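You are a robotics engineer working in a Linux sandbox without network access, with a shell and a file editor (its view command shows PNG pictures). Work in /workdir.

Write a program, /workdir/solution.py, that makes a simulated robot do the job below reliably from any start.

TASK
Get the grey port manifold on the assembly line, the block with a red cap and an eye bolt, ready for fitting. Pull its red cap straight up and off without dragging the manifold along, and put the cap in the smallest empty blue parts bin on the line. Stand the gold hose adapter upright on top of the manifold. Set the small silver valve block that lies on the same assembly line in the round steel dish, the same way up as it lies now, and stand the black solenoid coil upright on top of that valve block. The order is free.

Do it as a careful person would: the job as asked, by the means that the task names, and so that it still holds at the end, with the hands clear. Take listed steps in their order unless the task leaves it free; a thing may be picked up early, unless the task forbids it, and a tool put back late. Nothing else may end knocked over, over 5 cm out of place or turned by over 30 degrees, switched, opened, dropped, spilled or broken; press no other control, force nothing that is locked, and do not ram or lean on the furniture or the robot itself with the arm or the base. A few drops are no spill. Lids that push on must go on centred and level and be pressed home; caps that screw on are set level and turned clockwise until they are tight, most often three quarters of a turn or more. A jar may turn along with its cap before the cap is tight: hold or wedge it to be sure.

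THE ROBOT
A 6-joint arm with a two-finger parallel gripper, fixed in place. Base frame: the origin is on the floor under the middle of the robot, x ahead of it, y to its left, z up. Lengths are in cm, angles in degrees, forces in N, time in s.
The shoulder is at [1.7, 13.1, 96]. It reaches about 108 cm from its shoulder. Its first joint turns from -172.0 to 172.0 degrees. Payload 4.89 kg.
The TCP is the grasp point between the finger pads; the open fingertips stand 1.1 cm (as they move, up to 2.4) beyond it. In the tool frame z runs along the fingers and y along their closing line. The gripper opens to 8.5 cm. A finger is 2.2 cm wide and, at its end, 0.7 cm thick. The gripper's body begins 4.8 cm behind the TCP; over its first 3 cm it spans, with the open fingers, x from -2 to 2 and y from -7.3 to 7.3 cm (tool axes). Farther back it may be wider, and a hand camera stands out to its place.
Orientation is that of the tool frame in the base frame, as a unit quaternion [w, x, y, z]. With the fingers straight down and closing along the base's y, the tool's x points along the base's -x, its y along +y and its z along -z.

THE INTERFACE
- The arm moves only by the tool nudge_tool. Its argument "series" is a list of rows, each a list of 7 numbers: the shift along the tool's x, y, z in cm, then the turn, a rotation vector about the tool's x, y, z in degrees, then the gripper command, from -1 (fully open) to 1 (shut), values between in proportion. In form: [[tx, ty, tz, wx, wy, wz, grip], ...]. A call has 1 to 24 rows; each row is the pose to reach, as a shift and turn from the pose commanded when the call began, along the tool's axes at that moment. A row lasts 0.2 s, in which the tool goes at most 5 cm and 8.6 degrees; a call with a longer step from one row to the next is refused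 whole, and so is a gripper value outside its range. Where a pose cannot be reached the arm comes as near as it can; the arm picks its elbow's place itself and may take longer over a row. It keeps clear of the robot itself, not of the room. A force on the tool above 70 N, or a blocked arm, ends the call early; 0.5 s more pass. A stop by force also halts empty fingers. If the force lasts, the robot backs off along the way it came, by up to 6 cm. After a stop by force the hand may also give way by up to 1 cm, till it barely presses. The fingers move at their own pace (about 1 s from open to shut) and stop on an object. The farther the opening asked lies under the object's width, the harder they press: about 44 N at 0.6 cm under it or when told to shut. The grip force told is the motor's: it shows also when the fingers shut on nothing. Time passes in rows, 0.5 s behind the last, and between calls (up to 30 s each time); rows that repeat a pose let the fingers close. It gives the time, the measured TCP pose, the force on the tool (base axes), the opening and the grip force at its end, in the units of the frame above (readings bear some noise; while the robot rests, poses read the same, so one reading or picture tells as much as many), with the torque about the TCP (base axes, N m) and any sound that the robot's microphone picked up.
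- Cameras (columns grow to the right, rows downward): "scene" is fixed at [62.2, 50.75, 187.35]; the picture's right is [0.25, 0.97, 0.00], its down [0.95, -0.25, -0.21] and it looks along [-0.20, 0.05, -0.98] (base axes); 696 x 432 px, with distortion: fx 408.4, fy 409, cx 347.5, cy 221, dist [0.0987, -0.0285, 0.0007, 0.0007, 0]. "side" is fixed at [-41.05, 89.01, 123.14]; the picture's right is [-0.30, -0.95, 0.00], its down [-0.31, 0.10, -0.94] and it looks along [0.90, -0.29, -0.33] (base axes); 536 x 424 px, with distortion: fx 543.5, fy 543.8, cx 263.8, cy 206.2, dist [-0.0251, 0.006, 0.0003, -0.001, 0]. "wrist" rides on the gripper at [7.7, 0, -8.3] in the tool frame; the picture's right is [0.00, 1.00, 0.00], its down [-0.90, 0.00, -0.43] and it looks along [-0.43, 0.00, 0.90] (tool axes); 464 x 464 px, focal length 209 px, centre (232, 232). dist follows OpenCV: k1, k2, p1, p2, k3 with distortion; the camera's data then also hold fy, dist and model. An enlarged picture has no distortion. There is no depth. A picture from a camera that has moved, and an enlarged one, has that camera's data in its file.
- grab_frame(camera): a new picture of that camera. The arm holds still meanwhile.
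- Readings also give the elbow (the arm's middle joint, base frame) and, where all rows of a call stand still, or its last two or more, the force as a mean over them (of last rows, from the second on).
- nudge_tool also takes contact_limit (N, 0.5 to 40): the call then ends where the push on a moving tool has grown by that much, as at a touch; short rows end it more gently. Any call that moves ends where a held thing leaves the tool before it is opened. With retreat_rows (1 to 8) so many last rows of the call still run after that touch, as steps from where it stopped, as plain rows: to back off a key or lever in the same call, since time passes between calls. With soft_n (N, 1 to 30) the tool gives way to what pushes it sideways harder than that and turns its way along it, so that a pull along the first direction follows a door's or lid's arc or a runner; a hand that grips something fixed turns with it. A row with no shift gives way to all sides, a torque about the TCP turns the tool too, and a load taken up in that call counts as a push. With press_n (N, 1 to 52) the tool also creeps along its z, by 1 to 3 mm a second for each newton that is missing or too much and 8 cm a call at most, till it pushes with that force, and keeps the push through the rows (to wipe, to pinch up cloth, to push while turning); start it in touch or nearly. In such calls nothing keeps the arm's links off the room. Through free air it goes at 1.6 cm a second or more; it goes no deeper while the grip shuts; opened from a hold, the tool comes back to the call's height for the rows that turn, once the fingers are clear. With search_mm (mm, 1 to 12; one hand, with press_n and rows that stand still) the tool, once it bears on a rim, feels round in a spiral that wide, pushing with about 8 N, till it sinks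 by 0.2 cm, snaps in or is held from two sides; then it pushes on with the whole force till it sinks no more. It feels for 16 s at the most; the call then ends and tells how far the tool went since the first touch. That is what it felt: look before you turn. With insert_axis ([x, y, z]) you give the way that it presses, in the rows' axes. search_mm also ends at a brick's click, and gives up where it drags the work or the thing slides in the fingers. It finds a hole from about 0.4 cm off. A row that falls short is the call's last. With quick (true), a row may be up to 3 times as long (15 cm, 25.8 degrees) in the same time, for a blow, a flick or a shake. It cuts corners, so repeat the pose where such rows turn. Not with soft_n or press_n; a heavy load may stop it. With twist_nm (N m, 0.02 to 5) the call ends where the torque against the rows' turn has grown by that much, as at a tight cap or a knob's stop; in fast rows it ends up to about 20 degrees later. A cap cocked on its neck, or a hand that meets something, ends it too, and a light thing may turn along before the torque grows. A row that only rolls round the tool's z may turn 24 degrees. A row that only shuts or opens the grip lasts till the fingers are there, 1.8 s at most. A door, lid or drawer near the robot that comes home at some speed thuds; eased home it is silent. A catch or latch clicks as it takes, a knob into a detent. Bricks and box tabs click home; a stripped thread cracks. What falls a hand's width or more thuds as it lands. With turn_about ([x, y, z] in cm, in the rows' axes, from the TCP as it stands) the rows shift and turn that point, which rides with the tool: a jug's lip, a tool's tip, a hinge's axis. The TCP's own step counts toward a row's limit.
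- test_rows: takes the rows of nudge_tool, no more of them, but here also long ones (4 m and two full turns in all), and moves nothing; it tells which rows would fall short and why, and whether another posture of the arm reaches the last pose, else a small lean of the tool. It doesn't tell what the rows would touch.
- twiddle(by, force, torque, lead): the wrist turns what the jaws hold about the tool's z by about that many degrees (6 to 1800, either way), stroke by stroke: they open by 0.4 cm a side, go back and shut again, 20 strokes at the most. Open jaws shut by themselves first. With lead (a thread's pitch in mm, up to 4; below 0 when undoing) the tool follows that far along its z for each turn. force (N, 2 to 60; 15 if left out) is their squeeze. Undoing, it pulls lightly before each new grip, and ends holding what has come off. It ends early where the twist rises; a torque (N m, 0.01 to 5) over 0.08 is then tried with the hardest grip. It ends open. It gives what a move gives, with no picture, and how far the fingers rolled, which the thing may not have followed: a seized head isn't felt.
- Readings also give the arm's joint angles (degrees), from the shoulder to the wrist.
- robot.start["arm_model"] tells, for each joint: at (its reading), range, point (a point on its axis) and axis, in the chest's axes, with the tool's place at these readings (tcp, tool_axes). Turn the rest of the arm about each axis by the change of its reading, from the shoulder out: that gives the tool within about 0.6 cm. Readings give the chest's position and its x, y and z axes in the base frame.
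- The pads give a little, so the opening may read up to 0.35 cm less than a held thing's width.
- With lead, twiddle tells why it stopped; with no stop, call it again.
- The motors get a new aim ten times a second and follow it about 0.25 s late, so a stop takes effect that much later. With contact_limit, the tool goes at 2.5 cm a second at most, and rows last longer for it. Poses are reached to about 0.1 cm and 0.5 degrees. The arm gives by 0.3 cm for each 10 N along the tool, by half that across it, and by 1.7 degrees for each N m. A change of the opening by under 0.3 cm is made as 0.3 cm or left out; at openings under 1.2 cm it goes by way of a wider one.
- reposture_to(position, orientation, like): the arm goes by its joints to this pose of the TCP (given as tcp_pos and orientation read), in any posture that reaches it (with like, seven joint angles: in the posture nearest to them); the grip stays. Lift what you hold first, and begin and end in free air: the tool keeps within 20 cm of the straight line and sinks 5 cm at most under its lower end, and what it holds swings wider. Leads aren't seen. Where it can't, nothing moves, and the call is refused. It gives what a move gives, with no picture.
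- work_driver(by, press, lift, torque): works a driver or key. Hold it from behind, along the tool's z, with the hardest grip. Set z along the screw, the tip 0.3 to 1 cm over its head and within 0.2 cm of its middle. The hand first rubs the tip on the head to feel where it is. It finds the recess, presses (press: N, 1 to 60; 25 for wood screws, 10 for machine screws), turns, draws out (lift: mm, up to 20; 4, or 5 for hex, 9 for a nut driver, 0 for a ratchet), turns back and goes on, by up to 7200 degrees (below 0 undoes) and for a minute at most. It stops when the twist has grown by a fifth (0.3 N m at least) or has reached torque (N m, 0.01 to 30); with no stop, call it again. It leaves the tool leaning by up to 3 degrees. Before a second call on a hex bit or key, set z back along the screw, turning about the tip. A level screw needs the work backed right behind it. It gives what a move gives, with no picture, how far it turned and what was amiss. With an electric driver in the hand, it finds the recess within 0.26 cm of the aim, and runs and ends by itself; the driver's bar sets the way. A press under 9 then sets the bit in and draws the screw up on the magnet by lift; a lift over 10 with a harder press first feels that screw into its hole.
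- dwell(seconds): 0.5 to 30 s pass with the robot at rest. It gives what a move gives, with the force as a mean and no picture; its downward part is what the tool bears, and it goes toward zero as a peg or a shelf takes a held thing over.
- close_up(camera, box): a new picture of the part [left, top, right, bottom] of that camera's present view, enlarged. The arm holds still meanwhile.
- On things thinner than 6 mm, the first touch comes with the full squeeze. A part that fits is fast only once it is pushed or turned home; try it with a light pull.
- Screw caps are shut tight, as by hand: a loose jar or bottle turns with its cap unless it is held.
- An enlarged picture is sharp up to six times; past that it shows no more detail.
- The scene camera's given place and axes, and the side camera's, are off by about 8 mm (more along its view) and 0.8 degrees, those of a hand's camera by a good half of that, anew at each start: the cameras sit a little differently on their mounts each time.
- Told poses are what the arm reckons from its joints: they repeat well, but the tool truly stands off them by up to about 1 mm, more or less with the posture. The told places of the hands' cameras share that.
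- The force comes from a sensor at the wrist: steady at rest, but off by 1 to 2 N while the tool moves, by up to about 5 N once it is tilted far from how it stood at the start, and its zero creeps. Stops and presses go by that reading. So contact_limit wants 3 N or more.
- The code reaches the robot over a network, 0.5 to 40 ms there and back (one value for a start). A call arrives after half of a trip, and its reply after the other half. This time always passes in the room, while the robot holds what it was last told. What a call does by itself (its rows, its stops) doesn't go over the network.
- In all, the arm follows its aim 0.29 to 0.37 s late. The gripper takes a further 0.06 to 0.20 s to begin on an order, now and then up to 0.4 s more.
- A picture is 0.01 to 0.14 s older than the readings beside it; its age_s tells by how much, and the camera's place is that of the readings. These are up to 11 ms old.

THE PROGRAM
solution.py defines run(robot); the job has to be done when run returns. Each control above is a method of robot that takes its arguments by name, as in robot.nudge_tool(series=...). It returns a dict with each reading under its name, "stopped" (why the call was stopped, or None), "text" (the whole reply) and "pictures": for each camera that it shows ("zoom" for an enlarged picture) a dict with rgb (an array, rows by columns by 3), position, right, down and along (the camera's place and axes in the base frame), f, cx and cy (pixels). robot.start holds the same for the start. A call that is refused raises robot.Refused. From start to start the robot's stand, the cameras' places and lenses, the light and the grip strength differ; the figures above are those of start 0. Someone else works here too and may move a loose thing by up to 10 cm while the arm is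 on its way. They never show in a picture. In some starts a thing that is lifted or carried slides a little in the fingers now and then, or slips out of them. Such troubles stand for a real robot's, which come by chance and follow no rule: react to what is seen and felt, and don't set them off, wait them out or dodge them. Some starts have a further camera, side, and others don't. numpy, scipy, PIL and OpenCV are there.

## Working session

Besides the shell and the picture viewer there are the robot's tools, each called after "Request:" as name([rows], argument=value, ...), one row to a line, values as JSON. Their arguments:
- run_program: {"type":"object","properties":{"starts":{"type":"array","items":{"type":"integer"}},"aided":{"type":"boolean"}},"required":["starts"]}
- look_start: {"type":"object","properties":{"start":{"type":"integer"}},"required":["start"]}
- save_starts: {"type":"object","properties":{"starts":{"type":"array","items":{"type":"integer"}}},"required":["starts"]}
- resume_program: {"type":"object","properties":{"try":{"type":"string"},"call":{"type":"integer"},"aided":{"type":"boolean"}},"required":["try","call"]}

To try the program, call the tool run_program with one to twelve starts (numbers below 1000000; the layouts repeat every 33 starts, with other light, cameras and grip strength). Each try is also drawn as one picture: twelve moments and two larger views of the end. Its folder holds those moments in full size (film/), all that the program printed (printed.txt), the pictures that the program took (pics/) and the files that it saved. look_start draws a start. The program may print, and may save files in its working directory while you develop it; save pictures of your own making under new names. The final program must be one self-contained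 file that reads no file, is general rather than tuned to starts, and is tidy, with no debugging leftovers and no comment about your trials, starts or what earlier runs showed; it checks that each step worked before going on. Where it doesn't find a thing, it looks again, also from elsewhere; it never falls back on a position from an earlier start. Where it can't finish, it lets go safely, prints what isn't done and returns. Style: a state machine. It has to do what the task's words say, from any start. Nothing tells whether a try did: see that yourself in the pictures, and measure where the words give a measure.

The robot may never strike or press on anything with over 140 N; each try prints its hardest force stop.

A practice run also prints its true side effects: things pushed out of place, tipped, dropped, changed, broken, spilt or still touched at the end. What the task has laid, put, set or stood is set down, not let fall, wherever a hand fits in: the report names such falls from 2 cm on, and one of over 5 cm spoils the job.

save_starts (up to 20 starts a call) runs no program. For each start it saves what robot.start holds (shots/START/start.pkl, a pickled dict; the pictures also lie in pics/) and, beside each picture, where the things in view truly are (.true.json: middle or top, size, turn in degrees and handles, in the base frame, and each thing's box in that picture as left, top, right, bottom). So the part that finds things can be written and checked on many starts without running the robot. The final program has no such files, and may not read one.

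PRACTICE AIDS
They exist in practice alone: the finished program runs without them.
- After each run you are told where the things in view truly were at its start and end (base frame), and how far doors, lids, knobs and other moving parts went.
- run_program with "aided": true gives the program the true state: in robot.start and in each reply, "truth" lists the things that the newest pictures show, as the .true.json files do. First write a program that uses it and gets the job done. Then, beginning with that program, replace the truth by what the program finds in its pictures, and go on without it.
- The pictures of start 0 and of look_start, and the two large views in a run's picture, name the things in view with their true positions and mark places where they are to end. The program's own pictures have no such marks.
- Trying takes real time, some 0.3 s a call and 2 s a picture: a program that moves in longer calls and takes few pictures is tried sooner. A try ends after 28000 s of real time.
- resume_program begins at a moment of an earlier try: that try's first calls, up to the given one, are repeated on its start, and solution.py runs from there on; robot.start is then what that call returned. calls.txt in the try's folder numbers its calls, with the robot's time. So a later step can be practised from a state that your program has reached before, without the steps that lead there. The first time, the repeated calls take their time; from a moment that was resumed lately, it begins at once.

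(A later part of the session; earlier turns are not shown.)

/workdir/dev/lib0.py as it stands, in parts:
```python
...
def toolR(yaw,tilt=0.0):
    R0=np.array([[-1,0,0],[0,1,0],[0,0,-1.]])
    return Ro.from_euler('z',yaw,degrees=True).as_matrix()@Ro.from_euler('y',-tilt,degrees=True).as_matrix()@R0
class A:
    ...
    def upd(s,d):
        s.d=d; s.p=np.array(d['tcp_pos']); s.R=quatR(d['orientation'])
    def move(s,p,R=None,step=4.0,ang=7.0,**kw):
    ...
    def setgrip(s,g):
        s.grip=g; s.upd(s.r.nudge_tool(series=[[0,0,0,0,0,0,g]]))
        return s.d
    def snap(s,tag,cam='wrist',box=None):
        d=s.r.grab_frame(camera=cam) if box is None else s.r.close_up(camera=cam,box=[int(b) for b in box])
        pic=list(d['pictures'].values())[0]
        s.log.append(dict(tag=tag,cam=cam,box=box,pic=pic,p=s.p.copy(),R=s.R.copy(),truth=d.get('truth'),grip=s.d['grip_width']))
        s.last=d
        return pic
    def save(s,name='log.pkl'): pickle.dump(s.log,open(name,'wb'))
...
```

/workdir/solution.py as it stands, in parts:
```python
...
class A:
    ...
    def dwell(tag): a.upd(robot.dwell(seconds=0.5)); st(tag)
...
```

View /workdir/dev/a.png

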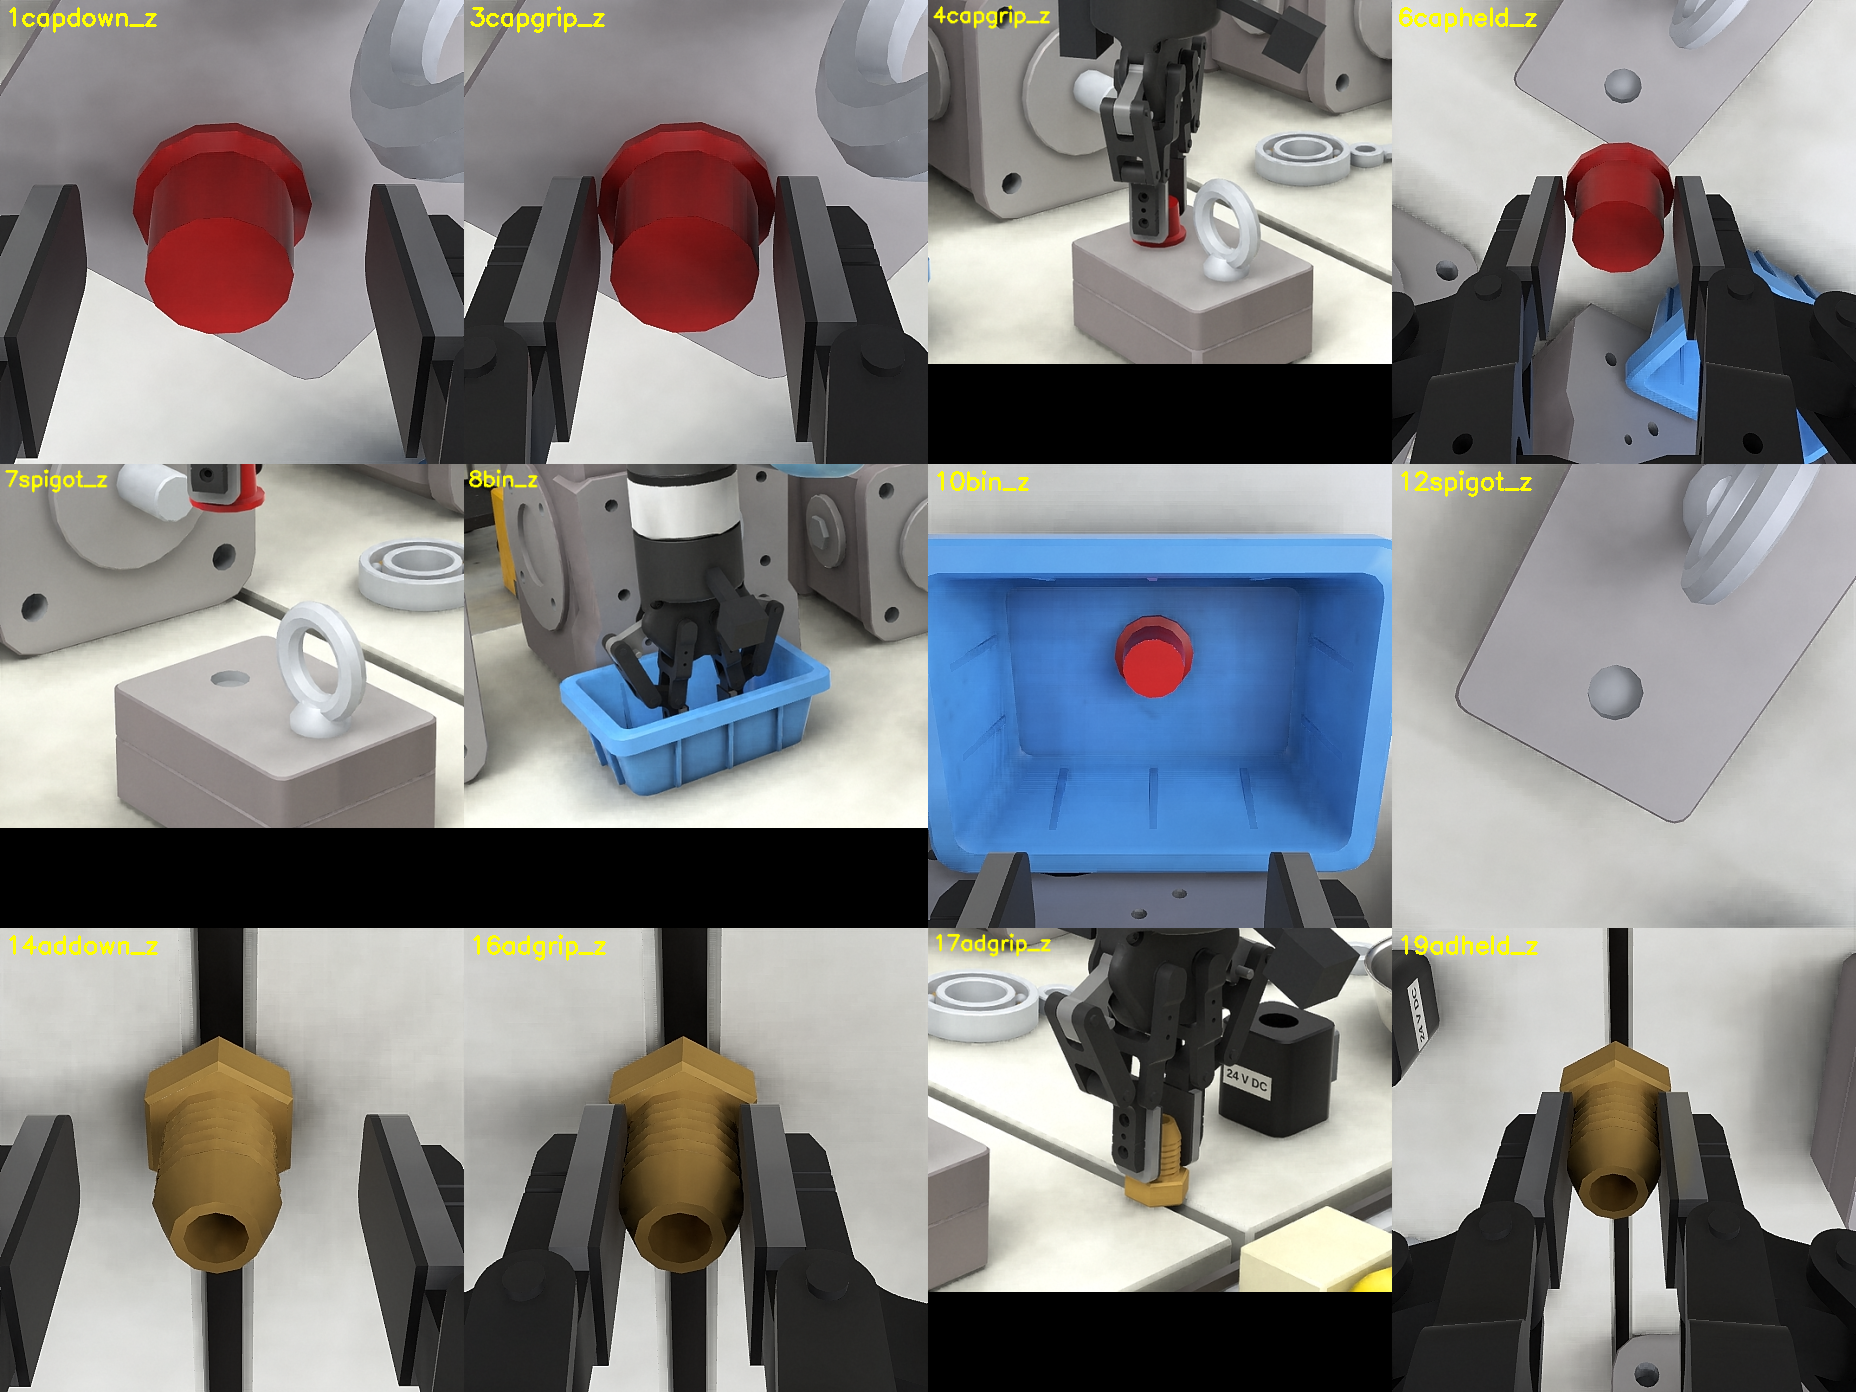

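View /workdir/dev/b.png

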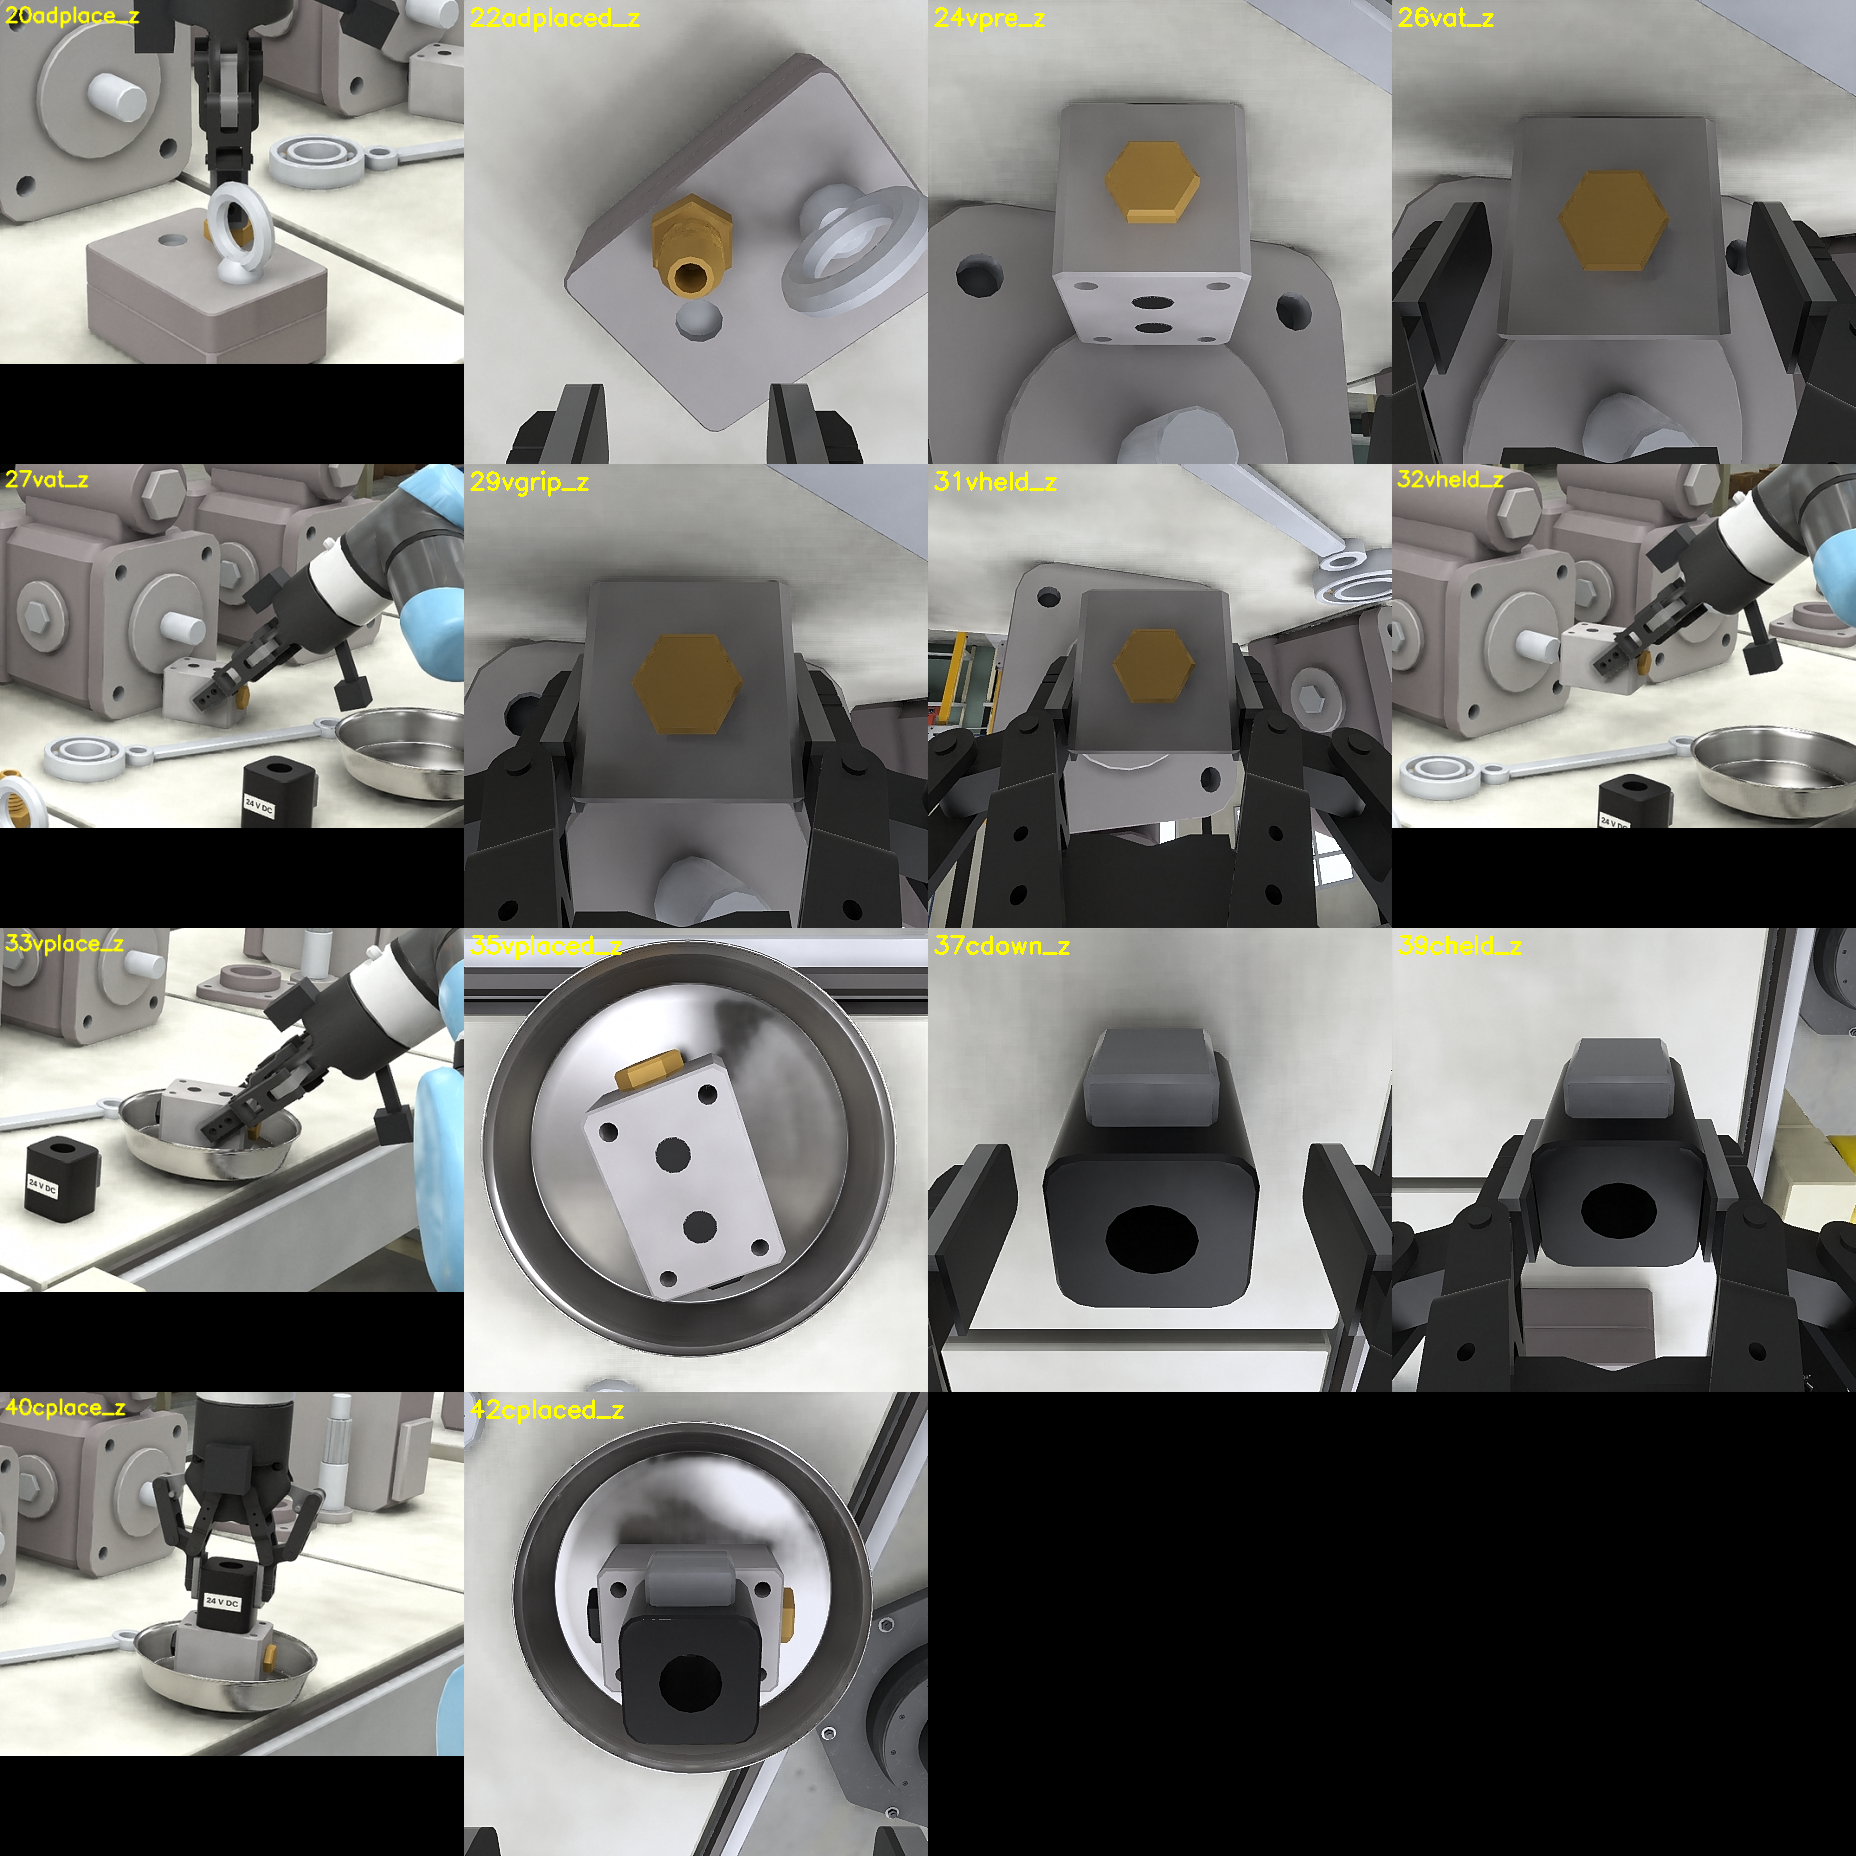

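```bash
cd /workdir; cat dev/lib0.py > solution.py; cat >> solution.py <<'E'
def g(w): return float(np.clip(1-2*w/8.5,-1,1))
def tip(w):
    s=0.645-(8.5-w)/2/5.715
    return 1.1+5.715*(np.sqrt(1-s*s)-0.764)
class Lost(Exception): pass
def run(robot):
    a=A(robot)
    T={t['name']:t for t in robot.start['truth']}
    out=[]
    held=[None,None]
    def note(tag,d):
        for t in d.get('truth') or []:
            n=t['name']
            if n.startswith('pump') or 'size' not in t: continue
            if n==held[0]:
                rel=a.R.T@(np.array(t['centre'])-a.p)
                if held[1] is not None and np.linalg.norm(rel-held[1])>0.25:
                    out.append(f"{d.get('time_s')} {tag} HELD {n} rel {held[1]} -> {rel} tilt {t['tilt']} yaw {t['yaw']} c {t['centre']}")
                held[1]=rel
            elif n in T and (np.linalg.norm(np.array(t['centre'])-T[n]['centre'])>0.3 or abs(t['yaw']-T[n]['yaw'])>3):
                out.append(f"{d.get('time_s')} {tag} MOVED {n} {T[n]['centre']} {T[n]['yaw']} -> {t['centre']} {t['yaw']} tilt {t['tilt']}")
            T[n]=t
    def mv(tag,p,R=None,**kw):
        d=a.move(p,R,**kw); note(tag,d)
        if d['stopped'] and 'as much as was asked' not in d['stopped']:
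            out.append(f"{d['time_s']} {tag} STOP {d['text']}")
            if held[0]: raise Lost()
    def look(tag,cam='wrist'):
        a.snap(tag,cam); note(tag,a.last)
    def C(n): return np.array(T[n]['centre'])
    def Rz(y): return Ro.from_euler('z',y,degrees=True).as_matrix()
    def take(n): a.setgrip(1); held[:]=[n,None]; note('grip',a.d)
    def rel(w): a.setgrip(g(w)); note('rel',a.d); held[:]=[None,None]
    yaw=T['port manifold']['yaw']; Rm=Rz(yaw)
    def cap():
        for k in range(2):
            c=C('port cap'); mv('tocap',[c[0],c[1],96],toolR(yaw+35)); look('cap')
        c=C('port cap'); mv('tocap',[c[0],c[1],96]); a.setgrip(g(6)); mv('down',[c[0],c[1],83.6+0.5+tip(3.3)]); take('port cap')
        mv('pull',a.p+[0,0,2],step=0.25); mv('up',a.p+[0,0,2])
        b=C('parts bin')-Rm@[1,0,0]; mv('carry',[b[0],b[1],a.p[2]],toolR(yaw),step=2.5); look('bin')
        b=C('parts bin')-Rm@[1,0,0]; mv('carry',[b[0],b[1],a.p[2]],toolR(yaw),step=2.5)
        mv('lower',[b[0],b[1],84]); mv('touch',[b[0],b[1],80],contact_limit=4,step=0.5); rel(4.5); mv('up',[b[0],b[1],96])
    def adapter():
        for k in range(2):
            c=C('hose adapter'); mv('toad',[c[0],c[1],96],toolR(yaw)); look('ad')
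        c=C('hose adapter'); mv('toad',[c[0],c[1],96]);a.setgrip(g(6)); mv('down',[c[0],c[1],78+1.3+tip(2.1)]); take('hose adapter')
        mv('up',a.p+[0,0,7.5],step=2)
        P=C('port manifold')+Rz(T['port manifold']['yaw'])@[2.5,-1.5,0]; mv('carry',[P[0],P[1],a.p[2]],toolR(yaw+60),step=2); look('man')
        P=C('port manifold')+Rz(T['port manifold']['yaw'])@[2.5,-1.5,0]; mv('carry',[P[0],P[1],a.p[2]],toolR(yaw+60),step=2)
        mv('touch',[P[0],P[1],86.5],contact_limit=4,step=0.5); rel(4); mv('up',[P[0],P[1],96])
    def block():
        a.setgrip(g(7.5))
        for k in range(2):
            V=T['valve block']; Rv=Rz(V['yaw']); R=toolR(V['yaw'],45); P=C('valve block')+Rv@[-1.8,0,0.9]
            mv('tov',P-(20 if k==0 else 10)*R[:,2],R); look('v')
        V=T['valve block']; Rv=Rz(V['yaw']); R=toolR(V['yaw'],45); P=C('valve block')+Rv@[-1.8,0,0.9]
        mv('tov',P-10*R[:,2],R); mv('down',P,contact_limit=8,step=1); take('valve block')
        mv('lift',P+[0,0,1.5],step=0.5); mv('out',a.p-Rm@[5,0,0],step=1.5); mv('up',a.p+[0,0,4],step=1.5)
        Q=C('steel parts dish')+Rv@[-1.8,0,0]; mv('carry',[Q[0],Q[1],a.p[2]],step=2); look('dish')
        Q=C('steel parts dish')+Rv@[-1.8,0,0]; mv('carry',[Q[0],Q[1],a.p[2]],step=2)
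        mv('touch',[Q[0],Q[1],81],contact_limit=5,step=0.5); rel(7); mv('back',a.p-10*R[:,2]); mv('up',a.p+[0,0,6])
    def coil():
        for k in range(2):
            c=C('new solenoid coil'); mv('toc',[c[0],c[1],97],toolR(T['new solenoid coil']['yaw']+90)); look('c')
        c=C('new solenoid coil')+Rz(T['new solenoid coil']['yaw'])@[0,0.6,0]; mv('toc',[c[0],c[1],97]); a.setgrip(g(7.5)); mv('down',[c[0],c[1],82.2]); take('new solenoid coil')
        mv('up',a.p+[0,0,8],step=2)
        D=C('valve block'); mv('carry',[D[0],D[1],a.p[2]],toolR(T['valve block']['yaw']+90),step=2); look('blk')
        D=C('valve block'); mv('carry',[D[0],D[1],a.p[2]],step=2)
        mv('touch',[D[0],D[1],86],contact_limit=4,step=0.5); rel(7); mv('up',[D[0],D[1],100])
    import builtins,io,contextlib
    with contextlib.redirect_stdout(io.StringIO()):
      for job in (cap,adapter,block,coil):
        try: job()
        except Lost:
            n=held[0]
            a.upd(robot.dwell(seconds=2)); a.setgrip(-1); held[:]=[None,None]; mv('up',a.p+[0,0,8]); look('lost','scene'); look('lost')
            out.append(f"LOST {T[n]}")
        except Exception as e: out.append(repr(e))
    open('events.txt','w').write('\n'.join(out)+'\n')
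    a.save()
E
```

```text
(no output)
```

Request:
run_program(starts=[0,1,3,4,5,6], aided=true)

```text
start 0: the program ran to its end; ended at 96 s after 69 calls; force stops 0; side effects: none; picture: runs/006_start0/film.png
truly, at the start (base frame, cm): port manifold middle [33.2, 61.5, 80.8], turned 45.0 degrees; port cap middle [35.4, 63.6, 84.7], turned 45.0 degrees; parts bin middle [29.0, 86.2, 81.0], turned 45.0 degrees; hose adapter middle [39.6, 46.7, 79.9], turned 45.0 degrees; valve block middle [74.8, 44.5, 80.5], turned 65.0 degrees; steel parts dish middle [59.4, 26.9, 80.1], turned 45.0 degrees; new solenoid coil middle [49.2, 39.9, 80.6], turned 45.0 degrees; assembly line stop button middle [25.1, 33.6, 76.5], slid to 0.0 (shut 0.0, open 1.0); ring spanner middle [66.7, 41.9, 78.5], turned 115.0 degrees; lifting eye bolt middle [30.9, 59.2, 85.6], turned 45.0 degrees
truly, at the end (base frame, cm): port manifold middle [33.2, 61.5, 80.8], turned 45.0 degrees; port cap middle [28.3, 85.5, 79.4], turned 11.0 degrees; parts bin middle [29.0, 86.2, 81.0], turned 45.0 degrees; hose adapter middle [36.1, 62.1, 85.5], turned 105.0 degrees; valve block middle [59.4, 26.8, 81.9], turned 65.0 degrees; steel parts dish middle [59.4, 26.9, 80.1], turned 45.0 degrees; new solenoid coil middle [60.0, 26.5, 87.0], turned 65.0 degrees; ring spanner middle [66.7, 41.9, 78.5], turned 115.0 degrees; ball bearing middle [60.6, 55.8, 78.9], turned 45.0 degrees; pump body middle [82.6, 54.3, 90.7], turned -45.0 degrees; assembly line stop button middle [25.1, 33.6, 76.5], slid to 0.0 (shut 0.0, open 1.0)
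truly, parts that move: assembly line stop button slides from 0 (shut) to 10 (open) mm: 0 at the start, 0 to 0 on the way, 0 at the end

start 1: the program ran to its end; ended at 85 s after 65 calls; force stops 0; side effects: none; picture: runs/006_start1/film.png
truly, at the start (base frame, cm): port manifold middle [62.0, 10.0, 80.8], turned 0.0 degrees; port cap middle [65.0, 10.0, 84.7], turned 0.0 degrees; parts bin middle [76.5, 30.5, 81.0], turned 0.0 degrees; hose adapter middle [56.0, -5.0, 79.9], turned 0.0 degrees; valve block middle [79.3, -31.4, 80.5], turned 20.0 degrees; steel parts dish middle [56.0, -33.0, 80.1], turned 0.0 degrees; new solenoid coil middle [58.0, -16.6, 80.6], turned 0.0 degrees; assembly line stop button middle [36.5, -4.0, 76.5], slid to 0.0 (shut 0.0, open 1.0)
truly, at the end (base frame, cm): port manifold middle [62.0, 10.0, 80.8], turned 0.0 degrees; port cap middle [75.5, 30.5, 79.4], turned -35.0 degrees; parts bin middle [76.5, 30.5, 81.0], turned 0.0 degrees; hose adapter middle [64.5, 8.4, 85.5], turned 60.0 degrees; valve block middle [56.1, -33.0, 81.9], turned 20.0 degrees; steel parts dish middle [56.0, -33.0, 80.1], turned 0.0 degrees; new solenoid coil middle [56.3, -33.6, 87.0], turned 20.0 degrees; ring spanner middle [71.8, -27.5, 78.5], turned 70.0 degrees; ball bearing middle [77.3, -13.4, 78.9], turned 0.0 degrees; pump body middle [91.8, -30.0, 90.7], turned -90.0 degrees; assembly line stop button middle [36.5, -4.0, 76.5], slid to 0.0 (shut 0.0, open 1.0)
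truly, parts that move: assembly line stop button slides from 0 (shut) to 10 (open) mm: 0 at the start, 0 to 0 on the way, 0 at the end

start 3: the program ran to its end; ended at 92 s after 68 calls; force stops 0; side effects: none; picture: runs/006_start3/film.png
truly, at the start (base frame, cm): port manifold middle [33.2, 61.5, 80.8], turned 45.0 degrees; port cap middle [35.4, 63.6, 84.7], turned 45.0 degrees; parts bin middle [29.0, 86.2, 81.0], turned 45.0 degrees; hose adapter middle [39.6, 46.7, 79.9], turned 45.0 degrees; valve block middle [74.8, 44.5, 80.5], turned 65.0 degrees; steel parts dish middle [59.4, 26.9, 80.1], turned 45.0 degrees; new solenoid coil middle [49.2, 39.9, 80.6], turned 45.0 degrees
truly, at the end (base frame, cm): port manifold middle [33.2, 61.5, 80.8], turned 45.0 degrees; port cap middle [28.4, 85.5, 79.4], turned 10.0 degrees; parts bin middle [29.0, 86.2, 81.0], turned 45.0 degrees; hose adapter middle [36.1, 62.1, 85.5], turned 109.0 degrees; valve block middle [59.5, 26.8, 81.9], turned 65.0 degrees; steel parts dish middle [59.4, 26.9, 80.1], turned 45.0 degrees; new solenoid coil middle [60.1, 26.5, 87.0], turned 65.0 degrees; ring spanner middle [66.7, 41.9, 78.5], turned 115.0 degrees; ball bearing middle [60.6, 55.8, 78.9], turned 45.0 degrees; pump body middle [82.6, 54.3, 90.7], turned -45.0 degrees; assembly line stop button middle [25.1, 33.6, 76.5], slid to 0.0 (shut 0.0, open 1.0)
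truly, parts that move: assembly line stop button slides from 0 (shut) to 10 (open) mm: 0 at the start, 0 to 0 on the way, 0 at the end

start 4: the program ran to its end; ended at 91 s after 67 calls; force stops 0; side effects: none; picture: runs/006_start4/film.png
truly, at the start (base frame, cm): port manifold middle [62.0, 10.0, 80.8], turned 0.0 degrees; port cap middle [65.0, 10.0, 84.7], turned 0.0 degrees; parts bin middle [76.5, 30.5, 81.0], turned 0.0 degrees; hose adapter middle [56.0, -5.0, 79.9], turned 0.0 degrees; valve block middle [79.3, -31.4, 80.5], turned 20.0 degrees; steel parts dish middle [56.0, -33.0, 80.1], turned 0.0 degrees; new solenoid coil middle [58.0, -16.6, 80.6], turned 0.0 degrees; lifting eye bolt middle [58.7, 10.0, 85.6], turned 0.0 degrees; ball bearing middle [77.3, -13.4, 78.9], turned 0.0 degrees; ring spanner middle [71.8, -27.5, 78.5], turned 70.0 degrees; assembly line stop button middle [36.5, -4.0, 76.5], slid to 0.0 (shut 0.0, open 1.0)
truly, at the end (base frame, cm): port manifold middle [62.0, 10.0, 80.8], turned 0.0 degrees; port cap middle [75.6, 30.5, 79.4], turned -35.0 degrees; parts bin middle [76.5, 30.5, 81.0], turned 0.0 degrees; hose adapter middle [64.6, 8.5, 85.5], turned 60.0 degrees; valve block middle [56.0, -33.0, 81.9], turned 20.0 degrees; steel parts dish middle [56.0, -33.0, 80.1], turned 0.0 degrees; new solenoid coil middle [56.2, -33.6, 87.0], turned 20.0 degrees; ring spanner middle [71.8, -27.5, 78.5], turned 70.0 degrees; ball bearing middle [77.3, -13.4, 78.9], turned 0.0 degrees; pump body middle [91.8, -30.0, 90.7], turned -90.0 degrees; assembly line stop button middle [36.5, -4.0, 76.5], slid to 0.0 (shut 0.0, open 1.0)
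truly, parts that move: assembly line stop button slides from 0 (shut) to 10 (open) mm: 0 at the start, 0 to 0 on the way, 0 at the end

start 5: the program ran to its end; ended at 85 s after 68 calls; force stops 0; side effects: none; picture: runs/006_start5/film.png
truly, at the start (base frame, cm): port manifold middle [62.0, 20.0, 80.8], turned 0.0 degrees; port cap middle [65.0, 20.0, 84.7], turned 0.0 degrees; parts bin middle [76.5, 40.5, 81.0], turned 0.0 degrees; hose adapter middle [56.0, 5.0, 79.9], turned 0.0 degrees; valve block middle [79.3, -21.4, 80.5], turned 20.0 degrees; steel parts dish middle [56.0, -23.0, 80.1], turned 0.0 degrees; new solenoid coil middle [58.0, -6.6, 80.6], turned 0.0 degrees; lifting eye bolt middle [58.7, 20.0, 85.6], turned 0.0 degrees; assembly line stop button middle [36.5, 6.0, 76.5], slid to 0.0 (shut 0.0, open 1.0)
truly, at the end (base frame, cm): port manifold middle [62.0, 20.0, 80.8], turned 0.0 degrees; port cap middle [75.5, 40.6, 79.4], turned -34.0 degrees; parts bin middle [76.5, 40.5, 81.0], turned 0.0 degrees; hose adapter middle [64.5, 18.5, 85.5], turned 60.0 degrees; valve block middle [56.0, -23.0, 81.9], turned 20.0 degrees; steel parts dish middle [56.0, -23.0, 80.1], turned 0.0 degrees; new solenoid coil middle [56.3, -23.6, 87.0], turned 20.0 degrees; ring spanner middle [71.8, -17.5, 78.5], turned 70.0 degrees; ball bearing middle [77.3, -3.4, 78.9], turned 0.0 degrees; pump body middle [91.8, -20.0, 90.7], turned -90.0 degrees; assembly line stop button middle [36.5, 6.0, 76.5], slid to 0.0 (shut 0.0, open 1.0)
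truly, parts that move: assembly line stop button slides from 0 (shut) to 10 (open) mm: 0 at the start, 0 to 0 on the way, 0 at the end

start 6: the program ran to its end; ended at 89 s after 65 calls; force stops 0; side effects: none; picture: runs/006_start6/film.png
truly, at the start (base frame, cm): port manifold middle [33.2, 61.5, 80.8], turned 45.0 degrees; port cap middle [35.4, 63.6, 84.7], turned 45.0 degrees; parts bin middle [29.0, 86.2, 81.0], turned 45.0 degrees; hose adapter middle [39.6, 46.7, 79.9], turned 45.0 degrees; valve block middle [74.8, 44.5, 80.5], turned 65.0 degrees; steel parts dish middle [59.4, 26.9, 80.1], turned 45.0 degrees; new solenoid coil middle [49.2, 39.9, 80.6], turned 45.0 degrees; assembly line stop button middle [25.1, 33.6, 76.5], slid to 0.0 (shut 0.0, open 1.0); lifting eye bolt middle [30.9, 59.2, 85.6], turned 45.0 degrees
truly, at the end (base frame, cm): port manifold middle [33.2, 61.5, 80.8], turned 45.0 degrees; port cap middle [28.3, 85.5, 79.4], turned 10.0 degrees; parts bin middle [29.0, 86.2, 81.0], turned 45.0 degrees; hose adapter middle [36.0, 62.2, 85.5], turned 105.0 degrees; valve block middle [59.3, 26.9, 81.9], turned 65.0 degrees; steel parts dish middle [59.4, 26.9, 80.1], turned 45.0 degrees; new solenoid coil middle [59.9, 26.6, 87.0], turned 65.0 degrees; ring spanner middle [66.7, 41.9, 78.5], turned 115.0 degrees; ball bearing middle [60.6, 55.8, 78.9], turned 45.0 degrees; pump body middle [82.6, 54.3, 90.7], turned -45.0 degrees; assembly line stop button middle [25.1, 33.6, 76.5], slid to 0.0 (shut 0.0, open 1.0)
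truly, parts that move: assembly line stop button slides from 0 (shut) to 10 (open) mm: 0 at the start, 0 to 0 on the way, 0 at the end
```

```bash
cd /workdir; for d in runs/006*; do echo $d; cat $d/events.txt; done; ls -la --time-style=full-iso runs/006*/film.png
```

```text
runs/006_start0

runs/006_start1

runs/006_start3

runs/006_start4

runs/006_start5

runs/006_start6

-rw-r--r-- 1 agent agent 1543643 1970-01-01 00:00:00.000000000 +0000 runs/006_start0/film.png
-rw-r--r-- 1 agent agent 1556157 1970-01-01 00:00:00.000000000 +0000 runs/006_start1/film.png
-rw-r--r-- 1 agent agent 1481728 1970-01-01 00:00:00.000000000 +0000 runs/006_start3/film.png
-rw-r--r-- 1 agent agent 1492560 1970-01-01 00:00:00.000000000 +0000 runs/006_start4/film.png
-rw-r--r-- 1 agent agent 1381132 1970-01-01 00:00:00.000000000 +0000 runs/006_start5/film.png
-rw-r--r-- 1 agent agent 1572806 1970-01-01 00:00:00.000000000 +0000 runs/006_start6/film.png
```

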